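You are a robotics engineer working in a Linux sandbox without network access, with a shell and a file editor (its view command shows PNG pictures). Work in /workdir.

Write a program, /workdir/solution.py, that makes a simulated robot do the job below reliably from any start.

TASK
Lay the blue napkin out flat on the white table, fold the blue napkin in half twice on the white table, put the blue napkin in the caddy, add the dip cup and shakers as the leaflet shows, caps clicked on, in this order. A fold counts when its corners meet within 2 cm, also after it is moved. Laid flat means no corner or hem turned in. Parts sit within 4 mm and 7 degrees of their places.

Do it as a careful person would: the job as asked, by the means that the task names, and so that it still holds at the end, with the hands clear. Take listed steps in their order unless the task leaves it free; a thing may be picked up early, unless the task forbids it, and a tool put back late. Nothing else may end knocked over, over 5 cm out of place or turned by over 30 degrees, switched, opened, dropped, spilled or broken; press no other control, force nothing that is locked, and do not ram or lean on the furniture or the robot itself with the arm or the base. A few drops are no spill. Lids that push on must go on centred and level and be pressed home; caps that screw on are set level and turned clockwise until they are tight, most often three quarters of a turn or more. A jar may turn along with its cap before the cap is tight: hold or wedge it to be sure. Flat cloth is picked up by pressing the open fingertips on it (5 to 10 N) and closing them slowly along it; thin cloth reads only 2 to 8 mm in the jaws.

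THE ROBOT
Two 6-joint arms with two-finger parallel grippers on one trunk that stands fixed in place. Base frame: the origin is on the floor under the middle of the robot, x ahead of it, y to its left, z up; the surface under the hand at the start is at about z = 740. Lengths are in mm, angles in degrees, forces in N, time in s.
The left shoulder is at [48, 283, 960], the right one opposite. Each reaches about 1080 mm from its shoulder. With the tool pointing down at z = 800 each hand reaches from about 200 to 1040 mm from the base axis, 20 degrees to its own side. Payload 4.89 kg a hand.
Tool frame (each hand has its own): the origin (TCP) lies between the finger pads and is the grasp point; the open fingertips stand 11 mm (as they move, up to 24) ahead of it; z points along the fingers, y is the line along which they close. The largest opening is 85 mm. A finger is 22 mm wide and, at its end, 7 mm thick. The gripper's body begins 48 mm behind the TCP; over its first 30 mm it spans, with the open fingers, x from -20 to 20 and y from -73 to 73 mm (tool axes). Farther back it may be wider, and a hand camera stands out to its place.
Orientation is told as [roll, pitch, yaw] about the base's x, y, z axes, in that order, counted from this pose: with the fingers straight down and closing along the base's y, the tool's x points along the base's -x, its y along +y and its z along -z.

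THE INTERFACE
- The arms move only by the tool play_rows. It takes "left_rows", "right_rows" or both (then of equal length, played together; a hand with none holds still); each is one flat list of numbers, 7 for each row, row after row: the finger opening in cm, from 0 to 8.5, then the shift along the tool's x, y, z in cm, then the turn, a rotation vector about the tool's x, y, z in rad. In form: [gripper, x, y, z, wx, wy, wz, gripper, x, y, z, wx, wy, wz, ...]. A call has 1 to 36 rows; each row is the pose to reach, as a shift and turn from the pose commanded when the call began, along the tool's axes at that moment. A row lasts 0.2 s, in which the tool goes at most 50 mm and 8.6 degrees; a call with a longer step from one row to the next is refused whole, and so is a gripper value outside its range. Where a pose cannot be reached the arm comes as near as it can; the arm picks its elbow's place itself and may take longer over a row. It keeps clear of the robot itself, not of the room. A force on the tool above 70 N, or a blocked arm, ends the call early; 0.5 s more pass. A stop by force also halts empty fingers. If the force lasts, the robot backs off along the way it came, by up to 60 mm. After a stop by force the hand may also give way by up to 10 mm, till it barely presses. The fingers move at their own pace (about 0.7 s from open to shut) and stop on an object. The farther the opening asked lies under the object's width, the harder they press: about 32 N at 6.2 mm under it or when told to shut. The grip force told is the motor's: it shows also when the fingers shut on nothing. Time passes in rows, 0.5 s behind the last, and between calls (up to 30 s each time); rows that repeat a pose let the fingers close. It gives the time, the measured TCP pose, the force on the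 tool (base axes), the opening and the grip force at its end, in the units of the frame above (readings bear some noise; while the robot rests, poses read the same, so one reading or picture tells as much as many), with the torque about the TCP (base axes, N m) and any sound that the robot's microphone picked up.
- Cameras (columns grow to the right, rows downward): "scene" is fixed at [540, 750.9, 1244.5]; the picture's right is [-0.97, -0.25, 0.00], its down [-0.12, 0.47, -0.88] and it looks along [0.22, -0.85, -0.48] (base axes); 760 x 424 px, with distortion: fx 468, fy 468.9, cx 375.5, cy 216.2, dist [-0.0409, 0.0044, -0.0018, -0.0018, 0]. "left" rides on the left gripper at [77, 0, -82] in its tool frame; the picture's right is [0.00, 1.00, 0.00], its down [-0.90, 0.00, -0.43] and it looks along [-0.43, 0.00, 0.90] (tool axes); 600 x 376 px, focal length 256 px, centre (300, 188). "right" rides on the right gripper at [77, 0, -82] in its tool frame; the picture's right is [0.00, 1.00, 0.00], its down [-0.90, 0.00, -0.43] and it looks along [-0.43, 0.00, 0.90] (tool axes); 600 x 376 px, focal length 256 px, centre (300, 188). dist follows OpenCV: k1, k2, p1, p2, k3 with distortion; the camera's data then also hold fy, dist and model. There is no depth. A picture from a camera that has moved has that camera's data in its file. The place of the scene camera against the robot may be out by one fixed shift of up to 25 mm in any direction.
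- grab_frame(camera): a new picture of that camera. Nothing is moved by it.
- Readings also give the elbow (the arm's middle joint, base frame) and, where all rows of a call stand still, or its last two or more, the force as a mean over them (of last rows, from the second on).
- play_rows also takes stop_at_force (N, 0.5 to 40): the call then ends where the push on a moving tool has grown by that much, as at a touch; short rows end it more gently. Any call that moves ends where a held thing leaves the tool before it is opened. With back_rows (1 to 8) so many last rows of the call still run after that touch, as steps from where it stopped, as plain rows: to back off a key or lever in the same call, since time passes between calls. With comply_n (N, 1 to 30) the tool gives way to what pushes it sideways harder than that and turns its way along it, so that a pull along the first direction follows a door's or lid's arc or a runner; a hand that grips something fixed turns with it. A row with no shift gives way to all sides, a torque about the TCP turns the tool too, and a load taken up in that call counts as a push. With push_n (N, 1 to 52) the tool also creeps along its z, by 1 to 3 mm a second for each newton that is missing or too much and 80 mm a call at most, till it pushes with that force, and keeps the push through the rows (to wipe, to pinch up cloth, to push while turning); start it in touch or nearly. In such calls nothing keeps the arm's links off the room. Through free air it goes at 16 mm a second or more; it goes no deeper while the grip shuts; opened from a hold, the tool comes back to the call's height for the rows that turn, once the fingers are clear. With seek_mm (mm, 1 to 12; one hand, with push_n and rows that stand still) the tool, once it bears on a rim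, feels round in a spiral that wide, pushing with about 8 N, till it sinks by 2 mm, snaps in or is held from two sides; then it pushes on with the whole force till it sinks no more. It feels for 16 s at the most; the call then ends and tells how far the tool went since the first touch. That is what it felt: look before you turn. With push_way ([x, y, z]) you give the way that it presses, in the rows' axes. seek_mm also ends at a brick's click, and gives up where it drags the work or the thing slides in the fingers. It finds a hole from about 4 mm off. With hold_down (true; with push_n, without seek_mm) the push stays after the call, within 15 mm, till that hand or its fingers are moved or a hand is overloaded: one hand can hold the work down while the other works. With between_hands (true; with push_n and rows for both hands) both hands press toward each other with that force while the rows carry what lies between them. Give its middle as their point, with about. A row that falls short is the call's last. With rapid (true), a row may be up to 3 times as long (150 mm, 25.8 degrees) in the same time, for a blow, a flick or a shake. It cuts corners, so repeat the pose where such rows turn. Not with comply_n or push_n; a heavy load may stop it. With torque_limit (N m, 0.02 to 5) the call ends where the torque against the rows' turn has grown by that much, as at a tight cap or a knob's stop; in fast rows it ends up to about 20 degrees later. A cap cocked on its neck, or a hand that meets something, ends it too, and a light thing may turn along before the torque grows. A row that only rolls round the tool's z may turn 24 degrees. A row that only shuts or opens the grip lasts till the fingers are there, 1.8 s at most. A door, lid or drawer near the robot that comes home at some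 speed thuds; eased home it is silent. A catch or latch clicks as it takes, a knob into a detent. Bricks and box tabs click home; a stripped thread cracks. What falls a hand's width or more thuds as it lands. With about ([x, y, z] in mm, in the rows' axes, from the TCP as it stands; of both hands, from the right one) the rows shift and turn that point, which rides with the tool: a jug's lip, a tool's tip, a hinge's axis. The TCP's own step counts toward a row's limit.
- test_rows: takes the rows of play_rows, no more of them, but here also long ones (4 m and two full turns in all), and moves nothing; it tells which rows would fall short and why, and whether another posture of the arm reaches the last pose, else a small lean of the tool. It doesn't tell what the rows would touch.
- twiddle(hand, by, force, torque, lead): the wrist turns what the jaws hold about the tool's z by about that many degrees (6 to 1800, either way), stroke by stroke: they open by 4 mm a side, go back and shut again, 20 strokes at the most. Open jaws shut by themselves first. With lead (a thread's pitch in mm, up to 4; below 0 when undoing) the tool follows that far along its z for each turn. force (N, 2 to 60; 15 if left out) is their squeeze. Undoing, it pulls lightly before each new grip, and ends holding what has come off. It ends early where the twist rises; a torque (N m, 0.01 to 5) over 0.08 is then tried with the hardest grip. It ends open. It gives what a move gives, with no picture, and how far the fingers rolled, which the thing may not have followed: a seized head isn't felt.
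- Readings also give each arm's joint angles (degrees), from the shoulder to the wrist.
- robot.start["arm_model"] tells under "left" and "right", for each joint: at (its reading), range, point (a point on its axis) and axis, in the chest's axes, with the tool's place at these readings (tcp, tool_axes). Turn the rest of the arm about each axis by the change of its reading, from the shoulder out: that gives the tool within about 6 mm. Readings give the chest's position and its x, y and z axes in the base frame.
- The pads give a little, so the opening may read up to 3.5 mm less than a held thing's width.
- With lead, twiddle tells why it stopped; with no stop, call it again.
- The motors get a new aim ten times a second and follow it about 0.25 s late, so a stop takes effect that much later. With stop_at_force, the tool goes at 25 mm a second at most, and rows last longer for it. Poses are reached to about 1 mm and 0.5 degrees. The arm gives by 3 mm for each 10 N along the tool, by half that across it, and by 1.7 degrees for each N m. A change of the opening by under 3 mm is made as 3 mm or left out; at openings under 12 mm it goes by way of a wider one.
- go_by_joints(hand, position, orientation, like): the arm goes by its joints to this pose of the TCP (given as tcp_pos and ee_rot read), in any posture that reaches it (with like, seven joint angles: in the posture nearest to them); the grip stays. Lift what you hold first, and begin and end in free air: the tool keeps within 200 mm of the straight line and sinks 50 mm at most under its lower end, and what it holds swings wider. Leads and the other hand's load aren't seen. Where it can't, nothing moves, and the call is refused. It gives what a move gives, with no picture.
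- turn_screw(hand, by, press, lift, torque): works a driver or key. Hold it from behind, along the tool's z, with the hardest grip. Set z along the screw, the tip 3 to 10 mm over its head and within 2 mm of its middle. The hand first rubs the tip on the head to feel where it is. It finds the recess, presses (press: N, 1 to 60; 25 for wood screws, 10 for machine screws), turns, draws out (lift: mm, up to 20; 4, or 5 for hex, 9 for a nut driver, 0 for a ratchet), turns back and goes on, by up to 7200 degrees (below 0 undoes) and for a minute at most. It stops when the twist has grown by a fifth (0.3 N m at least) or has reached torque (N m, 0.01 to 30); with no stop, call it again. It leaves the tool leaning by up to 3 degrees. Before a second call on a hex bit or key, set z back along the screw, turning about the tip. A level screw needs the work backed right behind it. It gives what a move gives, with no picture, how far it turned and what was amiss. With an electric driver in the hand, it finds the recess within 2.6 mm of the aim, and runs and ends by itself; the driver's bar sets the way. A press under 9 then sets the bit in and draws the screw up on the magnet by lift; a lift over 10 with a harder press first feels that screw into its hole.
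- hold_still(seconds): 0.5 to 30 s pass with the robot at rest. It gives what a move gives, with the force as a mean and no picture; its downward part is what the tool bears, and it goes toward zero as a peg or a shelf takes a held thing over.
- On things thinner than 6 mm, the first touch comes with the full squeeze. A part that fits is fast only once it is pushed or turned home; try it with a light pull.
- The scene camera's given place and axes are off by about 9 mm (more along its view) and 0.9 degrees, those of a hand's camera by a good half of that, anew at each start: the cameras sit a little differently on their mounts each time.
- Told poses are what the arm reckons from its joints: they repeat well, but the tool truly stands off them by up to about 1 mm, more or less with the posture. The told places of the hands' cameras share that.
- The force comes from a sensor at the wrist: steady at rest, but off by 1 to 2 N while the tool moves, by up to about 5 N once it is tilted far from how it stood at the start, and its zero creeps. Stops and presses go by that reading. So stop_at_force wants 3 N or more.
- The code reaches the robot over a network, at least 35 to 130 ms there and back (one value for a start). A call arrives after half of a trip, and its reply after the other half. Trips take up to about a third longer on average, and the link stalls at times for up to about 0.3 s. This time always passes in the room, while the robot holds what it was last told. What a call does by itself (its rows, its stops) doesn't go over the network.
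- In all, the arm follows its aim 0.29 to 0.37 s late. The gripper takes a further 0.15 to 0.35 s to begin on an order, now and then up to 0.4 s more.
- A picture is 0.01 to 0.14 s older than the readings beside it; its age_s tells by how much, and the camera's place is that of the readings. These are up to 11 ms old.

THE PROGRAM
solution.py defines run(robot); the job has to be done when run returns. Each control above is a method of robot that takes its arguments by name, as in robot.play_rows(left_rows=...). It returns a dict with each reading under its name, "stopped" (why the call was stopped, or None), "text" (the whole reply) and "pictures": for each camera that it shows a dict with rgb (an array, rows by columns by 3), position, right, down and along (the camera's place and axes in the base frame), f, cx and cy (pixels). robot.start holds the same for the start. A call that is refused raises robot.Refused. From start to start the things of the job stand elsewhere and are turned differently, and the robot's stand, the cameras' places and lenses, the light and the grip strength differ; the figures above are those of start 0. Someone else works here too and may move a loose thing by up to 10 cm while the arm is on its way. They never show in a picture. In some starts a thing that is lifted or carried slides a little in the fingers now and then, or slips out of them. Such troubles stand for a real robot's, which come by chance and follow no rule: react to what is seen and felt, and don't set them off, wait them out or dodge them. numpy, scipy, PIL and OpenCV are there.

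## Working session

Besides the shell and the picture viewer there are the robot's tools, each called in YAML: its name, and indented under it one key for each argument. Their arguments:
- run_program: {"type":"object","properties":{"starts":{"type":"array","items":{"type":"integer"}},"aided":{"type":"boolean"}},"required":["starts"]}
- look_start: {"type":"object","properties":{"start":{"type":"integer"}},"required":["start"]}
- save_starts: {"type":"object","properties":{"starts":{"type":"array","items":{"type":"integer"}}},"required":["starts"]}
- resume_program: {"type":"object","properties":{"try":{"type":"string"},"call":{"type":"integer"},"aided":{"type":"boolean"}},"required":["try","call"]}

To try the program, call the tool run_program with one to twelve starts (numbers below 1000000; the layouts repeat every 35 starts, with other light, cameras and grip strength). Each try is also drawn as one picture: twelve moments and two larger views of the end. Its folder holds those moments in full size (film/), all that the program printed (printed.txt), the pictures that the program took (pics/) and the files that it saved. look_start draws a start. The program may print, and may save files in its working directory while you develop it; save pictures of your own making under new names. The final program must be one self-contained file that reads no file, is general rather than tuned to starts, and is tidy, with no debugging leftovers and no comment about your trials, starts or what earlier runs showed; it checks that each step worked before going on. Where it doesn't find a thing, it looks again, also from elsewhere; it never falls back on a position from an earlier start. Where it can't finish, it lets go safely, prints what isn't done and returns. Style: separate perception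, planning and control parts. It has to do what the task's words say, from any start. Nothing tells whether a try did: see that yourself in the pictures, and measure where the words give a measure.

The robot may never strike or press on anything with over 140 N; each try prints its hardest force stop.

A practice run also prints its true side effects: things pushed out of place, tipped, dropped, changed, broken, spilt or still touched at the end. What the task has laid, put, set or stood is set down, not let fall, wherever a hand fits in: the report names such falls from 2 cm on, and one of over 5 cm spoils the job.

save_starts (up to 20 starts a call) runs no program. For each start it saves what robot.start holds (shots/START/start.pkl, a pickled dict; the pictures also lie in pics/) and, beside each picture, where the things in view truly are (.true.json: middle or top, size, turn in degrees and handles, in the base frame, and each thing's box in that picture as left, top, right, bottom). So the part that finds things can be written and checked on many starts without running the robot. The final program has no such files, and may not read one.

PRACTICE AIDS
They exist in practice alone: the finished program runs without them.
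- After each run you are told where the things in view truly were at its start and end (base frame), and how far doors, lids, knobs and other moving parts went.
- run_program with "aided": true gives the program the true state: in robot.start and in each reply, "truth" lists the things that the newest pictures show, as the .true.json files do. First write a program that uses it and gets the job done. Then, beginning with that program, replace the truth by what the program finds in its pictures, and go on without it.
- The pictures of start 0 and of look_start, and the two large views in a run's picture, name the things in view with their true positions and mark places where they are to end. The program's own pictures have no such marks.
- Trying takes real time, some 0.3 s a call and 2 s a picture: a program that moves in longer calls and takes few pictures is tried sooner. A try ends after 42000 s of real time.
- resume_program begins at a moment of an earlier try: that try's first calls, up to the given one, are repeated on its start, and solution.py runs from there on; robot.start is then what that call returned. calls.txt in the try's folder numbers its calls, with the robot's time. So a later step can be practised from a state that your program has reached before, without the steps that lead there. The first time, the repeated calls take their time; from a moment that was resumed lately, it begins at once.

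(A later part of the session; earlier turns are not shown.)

```bash
cd /workdir; cat src/d_control.py
```

```text
# --------------------------------------------------------------------------------------
# Control
# --------------------------------------------------------------------------------------

def wavering(track):
    """Rows that stand quite still would each wait for the fingers, so they waver a little."""
    return [pose.but(xy=pose.xy + 0.02 * (row % 2)) for row, pose in enumerate(track)]


class Arms:
    """Moves the hands through poses given in the base frame."""

    def __init__(self, robot):
        self.robot = robot
        self.readings = dict(robot.start)
        self.opening = {hand: OPEN for hand in HANDS}
        self.snaps_heard = 0

    def pose(self, hand):
        position = vec(*self.readings[hand + "_tcp_pos"])
        rotation = Rotation.from_euler("xyz", self.readings[hand + "_ee_rot"], degrees=True)
        up = rotation.apply([0, 0, 1])
        tilt = unit(left_of(up[:2])) * np.degrees(np.arctan2(norm(up[:2]), up[2]))
        ahead = turn([*-tilt, 0]) @ rotation.apply([1, 0, 0])
        lowest = -180 - 30 * SIDE[hand]
        yaw = lowest + (bearing(ahead) - lowest) % 360
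        return Pose(position[:2], position[2], yaw, self.opening[hand], tilt)

    def width(self, hand):
        return self.readings[hand + "_grip_width"]

    def upward_force(self, hand):
        return self.readings[hand + "_wrist_force"][2]

    @staticmethod
    def rows(start, poses):
        axes, numbers = start.axes(), []
        for pose in poses:
            numbers += [np.clip(pose.opening, 0, OPEN) / 10,
                        *(pose.position() - start.position()) @ axes / 10,
                        *Rotation.from_matrix(axes.T @ pose.axes()).as_rotvec()]
        return [float(number) for number in numbers]

    def can_reach(self, poses):
        rows = {hand + "_rows": self.rows(self.pose(hand), [pose]) for hand, pose in poses.items()}
        try:
            return "every row is in reach" in self.robot.test_rows(**rows)["text"]
        except self.robot.Refused:
            return False

    def play(self, tracks, **options):
        """Play one pose per row and hand. Returns the last reply."""
        starts = {hand: self.pose(hand) for hand in tracks}
        for first in range(0, len(next(iter(tracks.values()))), 36):
            chunks = {hand: track[first:first + 36] for hand, track in tracks.items()}
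            rows = {hand + "_rows": self.rows(starts[hand], chunks[hand]) for hand in tracks}
            try:
                reply = self.robot.play_rows(**rows, **options)
            except self.robot.Refused as refusal:
                raise Setback(f"a move was refused ({refusal})")
            self.readings.update(reply)
            self.snaps_heard += "snap" in reply["text"]
            starts = {hand: chunk[-1] for hand, chunk in chunks.items()}
            self.opening.update({hand: pose.opening for hand, pose in starts.items()})
            if reply["stopped"]:
                break
        return reply

    def move(self, ways, step=45.0, **options):
        """Go through waypoints, the hands in step. Returns whether a touch ended the move."""
        tracks = {hand: [] for hand in ways}
        before = np.array([self.pose(hand).numbers() for hand in ways])
        for poses in zip(*ways.values()):
            after = np.array([made_reachable(h, p).numbers() for h, p in zip(ways, poses)])
            change = after - before
            turning = abs(change[:, 3]) + norm(change[:, 5:])
            count = int(max((norm(change[:, :3]) / step).max(), (turning / 8).max())) + 1
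            for numbers in np.linspace(before, after, count + 1)[1:]:
                for track, row in zip(tracks.values(), numbers):
                    track.append(Pose.from_numbers(row))
            before = after
        stopped = self.play(tracks, **options)["stopped"]
        if stopped and "as much as was asked" in stopped:
            return True
        if stopped:
            raise Setback(stopped)
        if any(norm(self.pose(h).position() - t[-1].position()) > 25 for h, t in tracks.items()):
            raise Setback("a hand fell short of its way")
        return False

    def go(self, hand, *way, **options):
        return self.move({hand: way}, **options)

    def go_exactly(self, hand, pose):
        for _ in range(3):
            if norm(self.pose(hand).position() - pose.position()) > 0.5:
                self.go(hand, pose)

    def travel(self, goals):
        """Go to the goals above everything that stands on the table."""
        ways = {}
        for hand, goal in goals.items():
            here = self.pose(hand)
            ways[hand] = [pose.but(z=max(pose.z, TRAVEL_Z)) for pose in (here, goal)] + [goal]
        self.move(ways)

    def lift(self, hands, by):
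        """Raise empty hands. Cloth that clings to them may stop the move once or twice."""
        goals = {hand: [self.pose(hand).raised(by)] for hand in hands}
        for _ in range(2):
            with suppress(Setback):
                return self.move(goals)
        return self.move(goals)

    def rest(self, *hands):
        goals = {h: REST[h] for h in hands or HANDS
                 if norm(self.pose(h).position() - REST[h].position()) > 20}
        if goals:
            self.travel(goals)

    def set_opening(self, hands, opening):
        self.play({hand: [self.pose(hand).but(opening=opening)] * 3 for hand in hands})

    def push(self, hand, force, **options):
        """Press along the fingers on the spot."""
        self.play({hand: [self.pose(hand)] * 6}, push_n=force, **options)


class Scene:
    """What is known of the table and the things on it, and the looks that keep it current."""

    def __init__(self, arms):
        self.arms = arms
        self.mounts = {hand: np.zeros(6) for hand in HANDS}
        self.caddy = self.table = self.napkin = None
        self.parts = []
        self.seated = []

    def look(self, hand, pose=None):
        if pose:
            self.arms.travel({hand: pose})
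        picture = self.arms.robot.grab_frame(camera=hand)["pictures"][hand]
        return View(hand, picture, self.mounts[hand])

    def search_caddy(self):
        self.arms.rest("left")
        for y in (-340, -220, -460, -80):
            view = self.look("right", viewing_pose(vec(690, y), 420, 5))
            caddy = find_caddy(view)
            fit = caddy and fit_caddy([view], caddy, self.mounts, ["right"])
            if fit:
                return fit[0], view
        raise GiveUp("the caddy was not found")

    def calibrate(self):
        """Find the caddy and the table's front, and each camera's true place on its hand."""
        for _ in range(3):
            caddy, first = self.search_caddy()
            middle = caddy.middle
            near = [first] + [self.look("right", viewing_pose(middle, *how))
                              for how in ((330, 8, 70), (290, 35, 0), (330, 8, -70), (360, 0, -125))]
            self.arms.rest("right")
            far = [self.look("left", Pose(middle + (dx, dy), z, yaw)) for dx, dy, z, yaw in
                   ((-220, 170, 980, -35), (-90, 220, 1000, -115), (-90, 190, 900, -70))]
            fit = fit_caddy(near + far, caddy, self.mounts, HANDS)
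            if fit:
                self.caddy, self.mounts = fit
                near_side = self.caddy.middle[0] - CADDY_HALF[0]
                front = find_table_edge(near, (near_side - 200, middle[1] - 250),
                                        (near_side - 22, middle[1] + 250), 0)
                if front:
                    self.table = Table(front, None, self.caddy.middle[1] + CADDY_HALF[1] + 250)
                    return
        raise GiveUp("the caddy and the table's edge could not be measured")

    def see_caddy(self):
        """Measure the caddy's place anew from close by."""
        self.arms.rest("left")
        for _ in range(3):
            views = [self.look("right", viewing_pose(self.caddy.to_base((ahead, 0)), *how))
                     for ahead, how in ((50, (270, 12)), (20, (290, 8, 70)))]
            fit = fit_caddy(views, self.caddy, self.mounts)
            if fit and norm(fit[0].middle - self.caddy.middle) < 25:
                settled = norm(fit[0].middle - self.caddy.middle) < 6
                self.caddy = fit[0]
                if settled:
                    return
            else:
                self.caddy = self.search_caddy()[0]
        raise Setback("the caddy could not be measured")

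    def napkin_area(self, y):
        return Area((self.table.front - 50, y - 420), (self.table.front + 540, y + 420))

    def see_napkin(self, z=TABLE_Z + 2):
        """Look at the napkin where it was last known, then along the whole table."""
        table = self.table
        places = [self.napkin.middle[1]] if self.napkin else []
        places += [table.work_y, table.work_y + 300, self.caddy.middle[1]]
        while places:
            y = places.pop(0)
            hand = nearer_hand(vec(0, y))
            self.arms.rest(OTHER[hand])
            views = [self.look(hand, viewing_pose(vec(table.front + depth, y), 340, slant))
                     for depth, slant in ((100, 5), (290, 0))]
            self.napkin = find_napkin(views, self.napkin_area(y), z)
            if self.napkin and abs(self.napkin.middle[1] - y) > 130 and len(places) < 6:
                places = [self.napkin.middle[1]] + [y] * (len(places) + 1)
            elif self.napkin:
                self.arms.rest(hand)
                return self.napkin
        raise GiveUp("the napkin was not found on the table")

    def see_folded(self, middle, z):
        """Look straight down on each corner of the twice folded napkin."""
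        hand = nearer_hand(middle - (0, 60))
        self.arms.rest(OTHER[hand])
        views = [self.look(hand, viewing_pose(middle + 100 * heading(angle), 290, 0))
                 for angle in (135, 225, 315, 45)]
        self.arms.rest(hand)
        self.napkin = find_napkin(views, self.napkin_area(middle[1]), z)
        return self.napkin or self.see_napkin()

    def see_corner_shift(self, hand, expected, z):
        """How far the lying corner that this hand is about to cover is from where it should be."""
        ways = vec(1, 0), vec(0, SIDE[hand])
        middle = expected - 30 * sum(ways)
        cloth = find_napkin([self.look(hand)], Area(middle - 85, middle + 85), z)
        return cloth.square_corner(expected, ways) - expected if cloth else vec(0, 0)

    def see_drag(self, hand, corner, z):
        """How far the lying layer has been dragged on beyond this corner."""
        middle = corner - vec(30, 30 * SIDE[hand])
        cloth = find_napkin([self.look(hand)], Area(middle - 110, middle + 110), z)
        return np.quantile(cloth.outline[:, 0], 0.985) - corner[0] if cloth else 0.0

    def scan(self, hand, ys, nudge):
        self.arms.rest(OTHER[hand])
        depths = (130, 240, 350)
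        return [self.look(hand, Pose(vec(self.table.front + depth, y) + nudge, 915))
                for k, y in enumerate(ys) for depth in (depths[::-1] if k % 2 else depths)]

    def see_parts(self, everywhere=True):
        """Find the parts that aren't seated yet. Returns whether all of them were found."""
        table = self.table
        wanted = list(KINDS)
        for part in self.seated:
            wanted.remove(part.kind)
        sweeps = [("left", (150, 430), (0, 0)), ("left", (290, -10), (-45, 0))]
        if everywhere:
            sweeps += [("right", (-170, -480), (-45, 0)), ("left", (520, 220), (40, 0))]
        views = []
        for hand, asides, nudge in sweeps:
            views += self.scan(hand, table.work_y + vec(*asides), vec(*nudge))
            if table.left_end is None:
                table.left_end = find_table_edge(views, table.spot(20, 400), table.spot(450, 800), 1)
            ys = [view.position[1] for view in views]
            top = min(max(ys) + 250, table.left_end or np.inf)
            area = Area((table.front, min(ys) - 220), (table.front + 520, top))
            bare = ~table.is_by_leaflet(area.cells)
            if self.napkin:
                bare &= self.napkin.distance(area.cells) > 0
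            found = find_parts(views, area, bare, wanted)
            if len(found) == len(wanted) and table.left_end:
                break
        if table.left_end is None:
            raise GiveUp("the table's left end was not found")
        self.parts = self.seated + found
        return len(found) == len(wanted)


class PartHandling:
    """Picks up, carries, sets down and seats the cup, the shakers and the caps."""

    def __init__(self, arms, scene):
        self.arms, self.scene = arms, scene

    def holding_pose(self, part, xy, foot, yaw, opening=ON_PART):
        return Pose(xy, foot + GRIP_HEIGHT[part.kind], yaw, opening)

    def pick(self, hand, part, yaw):
        arms = self.arms
        arms.rest(OTHER[hand])
        for ahead in LOOK_AHEAD[part.kind]:
            above = Pose(part.xy + ahead * heading(yaw), max(part.top + 62, 860), yaw)
            xy = pinpoint(self.scene.look(hand, above), part, 14)
            if xy is not None:
                break
        else:
            raise Setback(f"the {part.kind} is no longer where it was seen")
        part.xy = xy
        grip = self.holding_pose(part, xy, part.foot, yaw, AROUND_PART)
        arms.go(hand, grip.but(z=max(part.top, TABLE_Z + 70) + FINGERTIP + 10))
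        if arms.go(hand, grip, stop_at_force=8):
            raise Setback(f"the fingers met something beside the {part.kind}")
        arms.go_exactly(hand, grip)
        arms.set_opening([hand], ON_PART)
        self.check_hold(hand, part)

    def check_hold(self, hand, part):
        if not 36 < self.arms.width(hand) < 42.5:
            raise Setback(f"the {part.kind} is not in the fingers")

    def carry(self, hand, part, goal, yaw, foot):
        points, heights = plan_carry(self.scene, part, hand, goal, yaw)
        heights = np.append(heights[:-3], np.maximum(heights[-3:], foot))
        way = [self.holding_pose(part, xy, z, yaw) for xy, z in zip(points, heights)]
        above = self.holding_pose(part, goal, foot, yaw)
        self.arms.go(hand, *way, above, step=30)
        self.check_hold(hand, part)
        return above

    def let_go(self, hand):
        self.arms.set_opening([hand], AROUND_PART - 4)
        here = self.arms.pose(hand)
        self.arms.go(hand, here.but(z=max(here.z + 30, TRAVEL_Z)))

    def shift(self, hand, part, plan_spot):
        """Stand the part elsewhere on the table."""
        yaw = plan_grip_yaw(self.scene, part)
        if yaw is None:
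            raise Setback(f"there is no room to grip the {part.kind}")
        goal = plan_spot(self.scene, part, yaw)
        self.pick(hand, part, yaw)
        self.set_down(hand, part, goal, yaw)

    def set_down(self, hand, part, goal, yaw):
        above = self.carry(hand, part, goal, yaw, TABLE_Z + 13)
        self.arms.go(hand, above.raised(-15), stop_at_force=4)
        self.let_go(hand)
< truncated lines 331-339 >
...y, rim, seat):
        """Lower the part past the rim on to its seat, feeling for the way in if it catches."""
        arms = self.arms
        self.pick("right", part, SEATING_YAW)
        above = self.carry("right", part, xy, SEATING_YAW, rim + 20)
        arms.go_exactly("right", above)

        def gap():
            return arms.pose("right").z - GRIP_HEIGHT[part.kind] - seat

        arms.go("right", above.raised(seat - rim - 25), stop_at_force=4, step=2)
        if gap() > 3.5:
            arms.push("right", 7)
        if gap() > 0.6 * (rim - seat):
            arms.push("right", 10, seek_mm=5)
        part.xy = xy
        if not -4 < gap() < 6.5:
            arms.go("right", arms.pose("right").but(z=above.z))
            self.set_down("right", part, plan_relay(self.scene, part, SEATING_YAW), SEATING_YAW)
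            raise Setback(f"the {part.kind} did not go in")
        self.let_go("right")
        part.foot = seat

    def see_at(self, kind, xy, foot):
        """The exact place of such a part, if it sits at this spot and height."""
        for ahead in LOOK_AHEAD[kind]:
            above = Pose(xy + ahead * heading(SEATING_YAW), foot + HEIGHT[kind] + 70, SEATING_YAW)
            seen = pinpoint(self.scene.look("right", above), Part(kind, xy, foot), 8)
            if seen is not None and norm(seen - xy) < 4:
                return seen
        return None

    def press_cap(self, xy):
        """Press the cap home with the shut fingertips."""
        above = Pose(xy, CAP_FOOT + HEIGHT[CAP] + FINGERTIP + 14, SEATING_YAW, 0)
        self.arms.go("right", *[above.raised(20)] * 4, above)
        self.arms.go("right", above.raised(-20), stop_at_force=5)
        self.arms.push("right", 52)
        self.arms.play({"right": [self.arms.pose("right").raised(up) for up in (20, 40, 60)]})

    def recover(self):
        """After a setback: set down what a hand still holds, and lift the hands clear."""
        for hand in HANDS:
            here = self.arms.pose(hand)
            if here.opening <= ON_PART < self.arms.width(hand) - 2:
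                self.arms.go(hand, here.but(z=TABLE_Z + FINGERTIP), stop_at_force=4)
            if here.z < TRAVEL_Z - 5:
                self.let_go(hand)


class ClothHandling:
    """Pinches, spreads, folds and carries the napkin."""

    def __init__(self, arms, scene):
        self.arms, self.scene = arms, scene
        self.pinched_in_vain = []

    def holds(self, hand):
        return self.arms.opening[hand] == 0 and self.arms.width(hand) > 0.4

    def touch_down(self, poses, force):
        """Go to the poses, then sink until every hand presses on the cloth."""
        arms = self.arms
        arms.travel({hand: pose.raised(60) for hand, pose in poses.items()})
        arms.move({hand: [pose.raised(10), pose] for hand, pose in poses.items()})
        for _ in range(10):
            arms.play({hand: wavering([arms.pose(hand)] * 5) for hand in poses}, push_n=force)
            if all(arms.upward_force(hand) > 0.75 * force for hand in poses):
                return
        raise Setback("the fingers did not come to rest on the cloth")

    def shut(self, hands, **options):
        """Shut the fingers slowly, and check that they hold cloth."""
        poses = {hand: self.arms.pose(hand) for hand in hands}
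        shares = np.maximum(np.arange(8, -3, -1) / 9, 0)
        self.arms.play({hand: wavering([pose.but(opening=pose.opening * share) for share in shares])
                        for hand, pose in poses.items()}, **options)
        missed = [hand for hand in hands if not self.holds(hand)]
        if missed:
            self.pinched_in_vain += [poses[hand].xy for hand in missed]
            raise Setback(f"the {missed[0]} hand pinched no cloth")

    def pinch(self, poses, force=7):
        self.touch_down(poses, force)
        self.shut(poses, push_n=force)
        self.arms.move({hand: [self.arms.pose(hand).raised(12)] for hand in poses})

    def let_go(self, hands, opening=PINCH_WIDTH):
        self.arms.set_opening(hands, opening)
        self.arms.lift(hands, 90)

    def follow(self, hand, way, yaw=0.0, **options):
        """Carry the cloth through (xy, z) points."""
        self.arms.go(hand, *[Pose(xy, z, yaw, 0) for xy, z in way], **options)

    def sweep(self, way, span, yaws, **options):
        """Carry the cloth, the hands `span` apart, through (middle, z, skew) points."""
        self.arms.move({hand: [Pose(xy + SIDE[hand] * span / 2 * heading(90 + skew), z,
                                    yaws[hand] + skew, 0, splay(hand, span)) for xy, z, skew in way]
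                        for hand in HANDS}, **options)

    def span(self):
        return self.arms.pose("left").xy - self.arms.pose("right").xy

    def lift_and_square(self, clear, height, turn_with_cloth=True):
        """Lift straight to `clear`, then bring the hands side by side. Returns their yaws."""
        here = {hand: self.arms.pose(hand) for hand in HANDS}
        middle, span = (here["left"].xy + here["right"].xy) / 2, self.span()
        askew = bearing(span) - 90
        yaws = {hand: here[hand].yaw - askew if turn_with_cloth else 0.0 for hand in HANDS}
        goal = self.scene.table.spot(60)
        ways = {hand: [here[hand].but(z=clear)] for hand in HANDS}
        for share, hand in itertools.product((0.25, 0.5, 0.75, 1), HANDS):
            xy = (middle + share * (goal - middle)
                  + SIDE[hand] * norm(span) / 2 * heading(90 + askew * (1 - share)))
            ways[hand].append(Pose(xy, clear + np.sqrt(share) * (height - clear),
                                   here[hand].yaw + share * (yaws[hand] - here[hand].yaw), 0,
                                   (1 - share) * here[hand].tilt + share * splay(hand, norm(span))))
        self.arms.move(ways, step=40)
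        return yaws

    def draw_on_to_table(self, span, yaws, depth):
        """Let the cloth hang in front of the table, then draw it flat over the table's edge."""
        table = self.scene.table
        way = [(-64, 1070), (-64, 900), (-4, 810), (96, 790), (depth - 15, 775), (depth, 769)]
        self.sweep([(table.spot(x), z, 0) for x, z in way], span, yaws, step=38)
        self.let_go(HANDS, 26)

    def pull_taut(self, yaws, most):
        """Move the hands apart until the cloth between them pulls. Returns their distance."""
        left, right = (self.arms.pose(hand) for hand in HANDS)
        if norm(self.span()) < most - 6:
            self.sweep([((left.xy + right.xy) / 2, left.z, 0)], most, yaws, stop_at_force=3)
        return norm(self.span())

    def lay_by_hem(self, pinches):
        self.pinch(pinches)
        yaws = self.lift_and_square(900, 1105)
        span = self.pull_taut(yaws, NAPKIN_SIDE - 2 * HEM_INSET)
        self.draw_on_to_table(span - 2, yaws, NAPKIN_MARGIN + NAPKIN_SIDE - 24)

    def wipe(self, ways):
        """Press lightly on the cloth with each hand, all along its way."""
        arms = self.arms
        self.touch_down({hand: way[0] for hand, way in ways.items()}, 4)
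        first = next(iter(ways))
        for _ in range(4):
            gaps = [norm(pose.numbers() - arms.pose(first).but(z=pose.z).numbers()) for pose in ways[first]]
            done = np.argmin(gaps)
            if not arms.play({hand: wavering([pose.but(z=arms.pose(hand).z) for pose in way[done + 1:] + way[-1:] * 3])
                              for hand, way in ways.items()}, push_n=4)["stopped"]:
                break
        arms.lift(ways, 60)

    def pinch_sharp_tip(self, hand):
        napkin = self.scene.napkin
        merit = 8 * napkin.sharpness() - napkin.outline @ vec(0.3, 0.2 * SIDE[hand])
        pinch = plan_tip_pinch(self.scene, hand, merit, self.pinched_in_vain[-2:])
        if pinch is None:
            return False
        self.pinch({hand: pinch})
        return True

    def heap_in_middle(self, hand):
        """Lift the held cloth off whatever it lies on and lower it in the middle of the table."""
        table, here = self.scene.table, self.arms.pose(hand)
        middle = table.spot(170, -60)
        self.follow(hand, [(here.xy, max(here.z, 950)), ((here.xy + middle) / 2, 1180),
                           (middle, 1180), (middle, 950), (middle + (0, 60), 790)])
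        self.let_go([hand])
        self.scene.napkin = None

    def pinch_top_layer(self, hand):
        pinch = plan_top_pinch(self.scene, hand, self.pinched_in_vain[-2:])
        if pinch:
            self.pinch({hand: pinch})
        return pinch is not None

    def bring_to_middle(self, unfolding=False):
        """Heap the napkin in the table's middle. Held by its top layer, a folded one falls open."""
        first = nearer_hand(self.scene.napkin.middle - (0, self.scene.table.work_y - 100))
        grips = (self.pinch_sharp_tip, self.pinch_top_layer)
        for grip, hand in itertools.product(grips[::-1] if unfolding else grips, (first, OTHER[first])):
            if grip(hand):
                return self.heap_in_middle(hand)
        raise GiveUp("the napkin lies out of the hands' reach")

    def drag_out(self):
        """Let the napkin hang from the left hand, then drag it out. Returns where it is held."""
        scene, table = self.scene, self.scene.table
        self.follow("left", [(scene.napkin.middle, 950), (table.spot(216, 100), 1205),
                             (table.spot(156, -200), 1205), (table.spot(156), 990),
                             (table.spot(156, 160), 820), (table.spot(156, 240), 785)])
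        views = [scene.look("right", viewing_pose(table.spot(depth, -70), 330, slant))
                 for depth, slant in ((110, 5), (250, 12))]
        scene.napkin = find_napkin(views, scene.napkin_area(table.work_y))
        if not (scene.napkin and self.holds("left")):
            raise Setback("the napkin was lost while it was dragged out")
        return self.arms.pose("left").xy

    def pinch_best(self, hand, merit):
        pinch = plan_tip_pinch(self.scene, hand, merit)
        if pinch is None:
            raise Setback("no corner of the napkin can be got at")
        self.pinch({hand: pinch})

    def shake_out(self):
        """Drag the napkin out by a corner, take a side corner too, and lay it."""
        arms, scene = self.arms, self.scene
        if not self.pinch_sharp_tip("left"):
            return self.bring_to_middle()
        held = self.drag_out()
        reach = norm(scene.napkin.outline - held)
        if reach.max() < NAPKIN_SIDE - 15:
            # So short a trail isn't held by a corner, but its end, which hung lowest, is one.
            self.let_go(["left"])
            arms.rest("right")
            self.pinch_best("left", reach + 4 * scene.napkin.sharpness())
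            held = self.drag_out()
        self.pinch_best("right", side_corner_merit(scene.napkin, held))
        yaws = self.lift_and_square(900, 1090, turn_with_cloth=False)
        self.draw_on_to_table(self.pull_taut(yaws, 450) - 4, yaws, NAPKIN_SIDE - 15)

    def move_fingertips(self, ways, **options):
        return self.arms.move({hand: [by_near_fingertip(tip) for tip in way]
                               for hand, way in ways.items()}, **options)

    def play_fingertips(self, tracks):
        self.arms.play({hand: wavering([by_near_fingertip(tip) for tip in track + track[-1:] * 3])
                        for hand, track in tracks.items()})

    def open_far_fingers(self, tips, opening):
        opened = {hand: tip.but(opening=opening) for hand, tip in tips.items()}
        self.play_fingertips({hand: steps(tip, opened[hand], 6)[1:] for hand, tip in tips.items()})
        return opened

    def scoop(self, tips):
        """Bring a finger up under the overhanging cloth and shut the other on it.

        Returns whether both hands hold cloth; if not, they have withdrawn.
        """
        def wide(*offsets):
            return {hand: [tip.but(xy=tip.xy - (back, 0), z=tip.z + up, opening=76)
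                           for back, up in offsets] for hand, tip in tips.items()}

        approach = (40, 60), (40, -10), (38, -42), (12, -42)
        self.arms.travel({hand: by_near_fingertip(way[0]) for hand, way in wide(*approach).items()})
        self.move_fingertips(wide(*approach[1:]))
        if not self.move_fingertips(wide((0, -42), (0, 0)), stop_at_force=6):
            self.play_fingertips({hand: steps(tip.but(opening=76), tip, 12)[1:]
                                  for hand, tip in tips.items()})
            if all(self.holds(hand) for hand in tips):
                return True
            self.open_far_fingers(tips, 76)
        with suppress(Setback):
            self.move_fingertips(wide(*approach[::-1]), step=15)
        return False

    def turn_page(self, scoops, folds):
        """Lay the held near corners on the far ones.

        If that drags the lower layer along, the upper one is too short, and it is lifted higher.
        """
        scene, z = self.scene, FOLDED_Z[folds]
        ways = plan_fold(scene.napkin, scoops, OVERSHOOT[folds])
        self.move_fingertips({hand: way.rise for hand, way in ways.items()}, step=18)
        for tries_left in (2, 1, 0):
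            self.move_fingertips({hand: [way.apex, way.lookout] for hand, way in ways.items()}, step=18)
            shifts = np.array([scene.see_corner_shift(hand, way.corner, z) for hand, way in ways.items()])
            shifts[:, 1] = shifts[:, 1].mean()
            for way, shift in zip(ways.values(), shifts.clip(-20, 20)):
                way.shift(shift)
            self.move_fingertips({hand: [way.end] for hand, way in ways.items()}, step=12)
            drags = vec(*(scene.see_drag(hand, way.corner, z) for hand, way in ways.items()))
            if drags.mean() < 9 or not tries_left:
                break
            for way, drag in zip(ways.values(), drags.clip(0, 30)):
                way.shift(vec(drag / 2, 0))
                way.apex = way.apex.raised(4 + drag / 2)
        tips = self.open_far_fingers({hand: way.end for hand, way in ways.items()}, 36)
        self.move_fingertips(plan_hem_strokes(tips, folds), step=8)
        self.arms.lift(HANDS, 90)

    def lay_in_tray(self, scoops):
        ways = plan_stowing(self.scene.caddy, scoops)
        self.move_fingertips(ways, step=30)
        if min(self.arms.width(hand) for hand in HANDS) < FOUR_LAYERS:
            raise Setback("a layer has slipped out of the fingers")
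        self.open_far_fingers({hand: way[-1] for hand, way in ways.items()}, 24)
        self.arms.lift(HANDS, 90)

    def recover(self):
        """After a setback: put down the cloth that is still held, and lift the hands clear."""
        arms = self.arms
        aloft = [hand for hand in HANDS if self.holds(hand) and arms.pose(hand).z > PINCH_Z + 25]
        for hand in HANDS:
            if hand not in aloft[:1] and arms.pose(hand).opening < OPEN:
                self.let_go([hand])
                arms.rest(hand)
        if aloft:
            self.heap_in_middle(aloft[0])
        arms.rest()
```

```bash
cd /workdir; cat src/c_planning.py
```

```text
# --------------------------------------------------------------------------------------
# Planning
# --------------------------------------------------------------------------------------

ARM_BASE = {hand: vec(60, 420 * SIDE[hand], 960) for hand in HANDS}
REST = {hand: Pose(vec(420, 430 * SIDE[hand]), 1020) for hand in HANDS}
CAMERA = vec(77, 0, -82)
FINGERTIP = 22.0
TRAVEL_Z = 890.0

GRIP_HEIGHT = {CUP: 45.0, SALT: 48.0, PEPPER: 48.0, CAP: 24.5}
LOOK_AHEAD = {CUP: (40, 0, 77), SALT: (40, 77, 0), PEPPER: (77, 40, 0), CAP: (40, 0, 77)}
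AROUND_PART = 58.0
ON_PART = 34.0
SEATING_YAW = 90.0

PINCH_Z = TABLE_Z + 29
PINCH_WIDTH = 41.0
HEM_DEPTH = 13.0
HEM_INSET = 30.0
TOP_LAYER_DEPTH = 28.0
NAPKIN_MARGIN = 10.0

SHUT_TIP = 24.0
EDGE_SLANT = 48.0
SCOOP_INSET = 30.0
DRAW_BACK = 65.0
DROP = 7.0
LEAN = 0.0
FOUR_LAYERS = 2.55

# By the number of folds made before.
OVERHANG = (16.0, 16.0, 20.0)
OVERSHOOT = (1.0, 0.0)


@dataclass
class Table:
    front: float
    left_end: float
    work_y: float

    @property
    def back(self):
        """The far side of the strip in which the napkin is worked."""
        return self.front + NAPKIN_MARGIN + NAPKIN_SIDE

    def spot(self, depth, aside=0.0):
        return vec(self.front + depth, self.work_y + aside)

    def is_in_the_way(self, part):
        return part.xy[1] < self.work_y + 290

    def is_by_leaflet(self, xy):
        return (xy[..., 0] > self.back) & (xy[..., 1] < self.work_y + 135)


def wrist_joints(hand, pose):
    """Where the arm's three wrist joints are, from the forearm's end to the hand."""
    pointing = pose.axes()[:, 2]
    last = pose.position() - 242 * pointing
    x, y, _ = last - ARM_BASE[hand]
    swing = np.arctan2(y, x) + SIDE[hand] * np.arcsin(127 / max(np.hypot(x, y), 127))
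    aside = at_height(left_of(heading(np.degrees(swing))), 0.0)
    middle = last - 100 * unit(np.cross(pointing, aside))
    return np.array([middle + 127 * SIDE[hand] * aside, middle, last])


def within_reach(hand, pose):
    """Whether the upper arm and forearm together span the way to the wrist."""
    return norm(wrist_joints(hand, pose)[0] - ARM_BASE[hand]) < 806


def arms_clear(poses):
    left, right = (wrist_joints(hand, poses[hand]) for hand in HANDS)
    return norm(left[:, None] - right).min() > 140


def made_reachable(hand, pose):
    """The pose, leant away from the shoulder and then drawn in, no more than is needed."""
    outward = unit(pose.xy - ARM_BASE[hand][:2])
    for step in range(80):
        candidate = pose.but(tilt=pose.tilt - left_of(outward) * 2 * min(step, 18),
                             xy=pose.xy - outward * 10 * max(step - 18, 0))
        if within_reach(hand, candidate):
            break
    return candidate


def splay(hand, span):
    """The tilt that keeps the wrists apart while the hands work close together."""
    return vec(-5 * SIDE[hand] if span < 200 else 0, 0)


def nearer_hand(xy):
    return "left" if xy[1] > 0 else "right"


def viewing_pose(xy, distance, slant, yaw=0.0):
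    """A pose whose camera sees this spot of the table clear of the fingers."""
    ahead = heading(yaw)
    pose = Pose(xy, TABLE_Z, yaw, tilt=left_of(ahead) * (15.5 - slant))
    down, forward = heading(slant)
    position = pose.position() - distance * at_height(ahead * forward, -down) - pose.axes() @ CAMERA
    return pose.but(xy=position[:2], z=position[2])


def closing_along(direction, preferred=0.0):
    """The yaw nearest to the preferred one at which the fingers close along this direction."""
    return (bearing(direction) - preferred) % 180 - 90 + preferred


def hand_frame(offsets, yaw):
    """Distances across the fingers and along their closing line."""
    return abs(offsets @ np.stack([heading(yaw), left_of(heading(yaw))], 1))


def finger_room(scene, part, xy, yaw):
    """The gap round the open hand, were it to grip the part at this spot."""
    grip_z = part.foot + GRIP_HEIGHT[part.kind]
    boxes = ((grip_z - FINGERTIP, (11, AROUND_PART / 2 + 10)), (grip_z + 8, (20, 68)))
    gaps = [norm(np.maximum(hand_frame(other.xy - xy, yaw) - half, 0)) - PART_RADIUS
            for other in scene.parts if other is not part
            for bottom, half in boxes if other.top > bottom - 5]
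    tips = xy + np.array([a * 11 * heading(yaw) + b * left_of(heading(yaw))
                          for a in (-1, 0, 1) for b in (-37, -25, 25, 37)])
    if part.foot < TRAY_FLOOR:
        gaps.append(scene.caddy.distance(tips).min())
    if scene.napkin:
        gaps.append(scene.napkin.distance(tips).min())
    return min(gaps + [30.0])


def plan_grip_yaw(scene, part):
    """The yaw with most room for the fingers, or None if the part is hemmed in."""
    yaw = max(range(-90, 91, 5), key=lambda a: finger_room(scene, part, part.xy, a) - abs(a) / 30)
    return yaw if finger_room(scene, part, part.xy, yaw) > 2 else None


def can_pick(hand, xy):
    return within_reach(hand, Pose(xy, TRAVEL_Z))


def plan_free_spot(scene, part, yaw, spots, liked):
    """The spot with most room round it; among roomy ones, the nearest to the liked one."""
    def room(xy):
        gaps = [norm(other.xy - xy) for other in scene.parts if other is not part]
        gaps.append(scene.napkin.distance(xy[None])[0] + 25 if scene.napkin else np.inf)
        return min(gaps + [95, 55 + 4 * finger_room(scene, part, xy, yaw)])

    return max(spots, key=lambda xy: room(xy) - 0.02 * norm(xy - liked))


def plan_parking(scene, part, yaw):
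    table = scene.table
    spots = Area((table.front + 45, table.work_y + 325), (table.front + 400, table.left_end - 38), 12)
    reached = [xy for xy in spots.cells.reshape(-1, 2) if can_pick("left", xy)]
    return plan_free_spot(scene, part, yaw, reached, part.xy)


def plan_relay(scene, part, yaw):
    """A spot that both hands reach."""
    table = scene.table
    spots = Area(table.spot(110, -130), table.spot(230, 130), 20).cells.reshape(-1, 2)
    reached = [xy for xy in spots if all(can_pick(hand, xy) for hand in HANDS)]
    return plan_free_spot(scene, part, yaw, reached, table.spot(170, -80))


def clear_height(scene, part, points, yaw):
    """The lowest height at which the carried part's foot and the hand pass these points."""
    height = np.where(scene.caddy.distance(points) < 45, CADDY_TOP, TABLE_Z)
    if scene.napkin:
        near = scene.napkin.distance(points) < 35
        height = np.maximum(height, np.where(near, TABLE_Z + 58, TABLE_Z))
    for other in scene.parts:
        if other is not part:
            local = hand_frame(points - other.xy, yaw)
            for half, below in (((42, 56), 0), ((48, 88), GRIP_HEIGHT[part.kind] + 8)):
                near = (local < half).all(-1)
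                height = np.maximum(height, np.where(near, other.top - below, TABLE_Z))
    return height + 13


def plan_carry(scene, part, hand, goal, yaw):
    """A low way to the goal, round things rather than over them: points and foot heights."""
    def way(via):
        corners = (part.xy, via, goal)
        points = np.vstack([np.linspace(a, b, int(norm(b - a) / 20) + 2)[:-1]
                            for a, b in zip(corners, corners[1:])] + [goal])
        return points, maximum_filter1d(clear_height(scene, part, points, yaw), 3)

    table = scene.table
    low, high = np.minimum(part.xy, goal) - 120, np.maximum(part.xy, goal) + 120
    low[0], high[0] = table.front + 35, table.back - 50
    high[1] = min(high[1], table.left_end - 35)
    vias = [xy for xy in Area(low, high, 35).cells.reshape(-1, 2) if can_pick(hand, xy)]
    return min(map(way, [(part.xy + goal) / 2] + vias), key=lambda w: ((w[1] - TABLE_Z) ** 2).sum())


def can_pinch(scene, hand, pose):
    """Whether the fingers land on the table there, with the hand clear of everything else."""
    table = scene.table
    ahead, aside = abs(heading(pose.yaw))
    tips, body = 11 * ahead + (pose.opening / 2 + 7) * aside, 20 * ahead + 73 * aside
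    x, y = pose.xy
    before_leaflet = (x + tips < table.back + 12 and x + body < table.back + 42
                      or y > table.work_y + 200)
    return (x > table.front + 5 and before_leaflet
            and within_reach(hand, pose.raised(30))
            and scene.caddy.distance(pose.xy) > pose.opening / 2 + 22
            and all(norm(part.xy - pose.xy) > 65 for part in scene.parts))


def tip_pinch(napkin, tip):
    inward = napkin.inward(tip)
    return Pose(tip + 12 * inward, PINCH_Z + 4, closing_along(inward), 36)


def plan_tip_pinch(scene, hand, merit, avoid=()):
    """The pinch at the outline's point of highest merit that the hand can get at, or None."""
    napkin = scene.napkin
    for tip in napkin.outline[np.argsort(-merit)][::3]:
        if all(norm(tip - spot) > 50 for spot in avoid):
            pose = tip_pinch(napkin, tip)
            if can_pinch(scene, hand, pose):
                return pose
    return None


def side_corner_merit(napkin, held):
    """For a napkin dragged out from one point: how far each outline point stands out sideways."""
    reach = norm(napkin.outline - held)
    trailing = napkin.outline[reach.argmax()]
    sideways = abs((napkin.outline - trailing) @ left_of(unit(held - trailing)))
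    return sideways + 3 * napkin.sharpness() - 5 * np.maximum(220 - reach, 0)


def plan_hem_pinches(scene):
    """Two-handed pinches across the napkin's hems; long ones facing the robot come first.

    Where the napkin is mostly doubled, both fingers go on the cloth to take the top layer alone.
    """
    napkin, plans = scene.napkin, []
    depth = HEM_DEPTH if napkin.cover > 0.57 else TOP_LAYER_DEPTH
    facing_bonus = np.clip(250 * (1 - napkin.cover), 10, 50)
    for start, end in napkin.hems():
        along = unit(end - start)
        inward = left_of(along)
        spots = [napkin.edge_point(xy, -inward) + depth * inward
                 for xy in (start + HEM_INSET * along, end - HEM_INSET * along)]
        for left, right in (spots, spots[::-1]):
            askew = bearing(left - right) - 90
            poses = {hand: Pose(xy, PINCH_Z, closing_along(inward, askew / 2 - 20 * SIDE[hand]), 38)
                     for hand, xy in zip(HANDS, (left, right))}
            if (abs(askew) < 105 and arms_clear(poses)
                    and all(can_pinch(scene, hand, pose) for hand, pose in poses.items())):
                plans.append((norm(end - start) + facing_bonus * inward[0], poses))
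    plans.sort(key=lambda plan: -plan[0])
    return [poses for _, poses in plans]


def plan_pull(scene):
    """Ways that pull an open napkin up to the table's front, if it's far off."""
    napkin = scene.napkin
    near_right, _, _, near_left = napkin.corners()
    wipes = {}
    for hand, share in zip(HANDS, (0.85, 0.15)):
        hem = napkin.edge_point(near_right + share * (near_left - near_right), -napkin.ahead)
        start = Pose(hem + 35 * napkin.ahead, PINCH_Z, 0.0, PINCH_WIDTH)
        spare = max(hem[0] - scene.table.front - NAPKIN_MARGIN, 0)
        wipes[hand] = steps(start, start.but(xy=start.xy - (spare, 0)), 10)
    return wipes if max(norm(way[0].xy - way[-1].xy) for way in wipes.values()) > 8 else None


def plan_stroke(scene, hand, mark):
    """A way on which the fingers spread and one of them sweeps out over the hem."""
    start = Pose(mark.place - np.clip(2 * mark.short + 18, 40, 76) * mark.outward, PINCH_Z,
                 closing_along(mark.outward, -20 * SIDE[hand]), 0)
    for held_back in range(0, 17, 4):
        end = start.but(xy=mark.place - (38 + held_back) * mark.outward, opening=80)
        if can_pinch(scene, hand, end):
            return steps(start, end, 10)
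    return None


def plan_smoothing(scene, marks, strokes):
    """Strokes for the worst curls, one for each hand if both fit. Counts them in `strokes`."""
    wipes = {}
    for index in sorted(range(len(marks)), key=lambda i: -marks[i].short / (1 + strokes[i])):
        mark = marks[index]
        if mark.short < 6 or strokes[index] >= 2:
            continue
        if mark.place[0] > scene.table.back + 8 and not wipes and plan_pull(scene):
            return plan_pull(scene)
        hand = nearer_hand(mark.place - scene.napkin.middle)
        stroke = hand not in wipes and plan_stroke(scene, hand, mark)
        if stroke and wipes:
            beside = wipes[OTHER[hand]][-1]
            if (norm(beside.xy - stroke[-1].xy) < 215
                    or not arms_clear({hand: stroke[-1], OTHER[hand]: beside})):
                continue
        if stroke:
            wipes[hand] = stroke
            strokes[index] += 1
    return wipes


def by_near_fingertip(pose):
    """The hand's pose at which its nearer fingertip, not its TCP, is at this place."""
    _, closing, pointing = pose.axes().T
    length = SHUT_TIP - 57 * (1 - np.sqrt(1 - (pose.opening / 114 - 0.108) ** 2))
    x, y, z = pose.position() - length * pointing + pose.opening / 2 * closing * np.sign(closing[0])
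    return pose.but(xy=vec(x, y), z=z)


def plan_overhang(napkin, table, overhang):
    """Ways for pressed hands that slide the napkin until it overhangs the table's front.

    A napkin that lies crossways is turned lengthways, the way that leaves the arms more room.
    """
    length, width = napkin.size
    y, angle = np.clip(0, table.work_y - 45, table.work_y + 45), 0
    depth = napkin.full_length() - length / 2
    if width > 1.5 * length:
        presses = {hand: (0, 105 * side, -90 * side) for hand, side in SIDE.items()}
        depth, angle = width / 2, 90 * SIDE[nearer_hand(table.spot(0))]
    elif width > 250:
        presses = {hand: (50 - length / 2, 110 * side, 0) for hand, side in SIDE.items()}
    else:
        presses = {nearer_hand(vec(0, y)): (63 - length / 2, 0, 0)}
    start = Pose(napkin.middle, PINCH_Z - 4, bearing(napkin.ahead), 80)
    end = start.but(xy=vec(table.front + depth - overhang, y), yaw=angle)
    count = int(max(norm(end.xy - start.xy) / 10, abs(end.yaw - start.yaw) / 4, 6))
    return {hand: [frame.but(xy=frame.xy + ahead * heading(frame.yaw) + aside * heading(frame.yaw + 90),
                             yaw=frame.yaw + yaw) for frame in steps(start, end, count)]
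            for hand, (ahead, aside, yaw) in presses.items()}


def overhangs_evenly(napkin, table):
    near_right, far_right, far_left, near_left = napkin.square_corners()
    overhangs = vec(*(table.front - min(near[0], far[0] - napkin.full_length())
                      for near, far in ((near_right, far_right), (near_left, far_left))))
    return overhangs.min() > 5 and overhangs.max() < 36 and abs(napkin.ahead[1]) < 0.06


def plan_scoops(napkin, table):
    """For each hand, the place of the fingertip that comes up under a near corner."""
    near_right, _, _, near_left = napkin.square_corners()
    lean = 6 if napkin.size[1] < 250 else 0
    return {hand: Pose(vec(table.front - 3, corner[1] - SCOOP_INSET * side), TABLE_Z + 2,
                       -90 * side, 0, (-lean * side, -EDGE_SLANT))
            for (hand, side), corner in zip(SIDE.items(), (near_left, near_right))}


@dataclass
class FoldingWay:
    """One hand's part in a fold: its fingertip's stations, and the corner that it is to cover."""

    rise: list
    apex: Pose
    lookout: Pose
    end: Pose
    corner: np.ndarray

    def shift(self, by):
        self.apex, self.lookout, self.end = (tip.but(xy=tip.xy + by)
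                                             for tip in (self.apex, self.lookout, self.end))
        self.corner = self.corner + by


def plan_fold(napkin, scoops, overshoot):
    """The ways that draw the napkin back, lift its near half upright and lay it over."""
    near_right, far_right, far_left, near_left = napkin.square_corners()
    aside = (far_left + far_right - near_left - near_right)[1] / 2
    ways = {}
    for (hand, tip), far in zip(scoops.items(), (far_left, far_right)):
        gripped = NAPKIN_SIDE - (far[0] - tip.xy[0])
        start, corner = tip.xy - (DRAW_BACK, 0), far - (DRAW_BACK, 0)
        goal = vec(corner[0] - gripped + overshoot, tip.xy[1] + aside)
        half = (goal - start)[0] / 2
        arc = ((0, 6, -30), (0.08, 42, -35), (0.25, half / 2, -30), (0.5, half, -10),
               (0.8, 0.4 * half + DROP, 0), (1, DROP, LEAN))
        *rise, apex, lookout, end = (
            tip.but(xy=start + share * (goal - start), z=TABLE_Z + up, tilt=(tip.tilt[0], slant))
            for share, up, slant in arc)
        ways[hand] = FoldingWay(rise, apex, lookout, end, corner)
    return ways


def plan_hem_strokes(tips, folds):
    """Ways on which the near fingertips push over the upright hem, and then its corners."""
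    low = FOLDED_Z[folds] + 8
    stations = ((13 + DROP, 0, TABLE_Z + 11), (13 + DROP, 0, low + 19), (DROP - 19, 22, low + 19),
                (DROP - 19, 22, low), (15 + DROP, 24, low))
    return {hand: [tip.but(xy=tip.xy + (ahead, outward * SIDE[hand]), z=z, tilt=(tip.tilt[0], 0))
                   for ahead, outward, z in stations] for hand, tip in tips.items()}


def plan_stowing(caddy, scoops):
    """The fingertips' ways that lift the napkin and draw it over the near wall into the tray.

    A hand leans as far as it must to reach the tray.
    """
    left, right = (scoops[hand].xy for hand in HANDS)
    middle, span = (left + right) / 2, norm(left - right)
    stations = [(middle + (ahead, 0), z, 0, slant) for ahead, z, slant in
                ((15, 800, -EDGE_SLANT), (50, 880, -15), (40, 930, 0))]
    stations += [(caddy.to_base((x, 2)), z, caddy.angle, 0) for x, z in
                 ((-232, 930), (-240, 840), (-160, 797), (-69, 779), (-8, 766), (24, 756))]
    ways = {hand: [] for hand in HANDS}
    for (xy, z, angle, slant), (hand, side) in itertools.product(stations, SIDE.items()):
        upright = Pose(xy + side * span / 2 * heading(90 + angle), z, angle - 90 * side, 0)
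        for lean in range(6, 60, 2):
            tip = upright.but(tilt=(-lean * side, slant - (lean - 6) / 3))
            if within_reach(hand, by_near_fingertip(tip)):
                break
        ways[hand].append(tip)
    return ways


def plan_top_pinch(scene, hand, avoid):
    """A pinch with both fingers on the cloth, which takes its top layer alone; None if none fits."""
    napkin, caddy = scene.napkin, scene.caddy
    spots = Area(napkin.middle - 200, napkin.middle + 200, 10).cells.reshape(-1, 2)
    spots = spots[napkin.distance(spots) == 0]
    depths = norm(spots[:, None] - napkin.outline).min(1)
    for xy in spots[np.argsort(abs(depths - 40) + 0.1 * spots[:, 0])]:
        if any(norm(xy - spot) < 30 for spot in avoid):
            continue
        pose = Pose(xy, PINCH_Z + 12, 0.0, 30)
        in_tray = abs(caddy.to_local(xy) - TRAY_MIDDLE).max() < TRAY_HALF - 40
        if in_tray and within_reach(hand, pose.raised(150)) or can_pinch(scene, hand, pose):
            return pose
    return None
```

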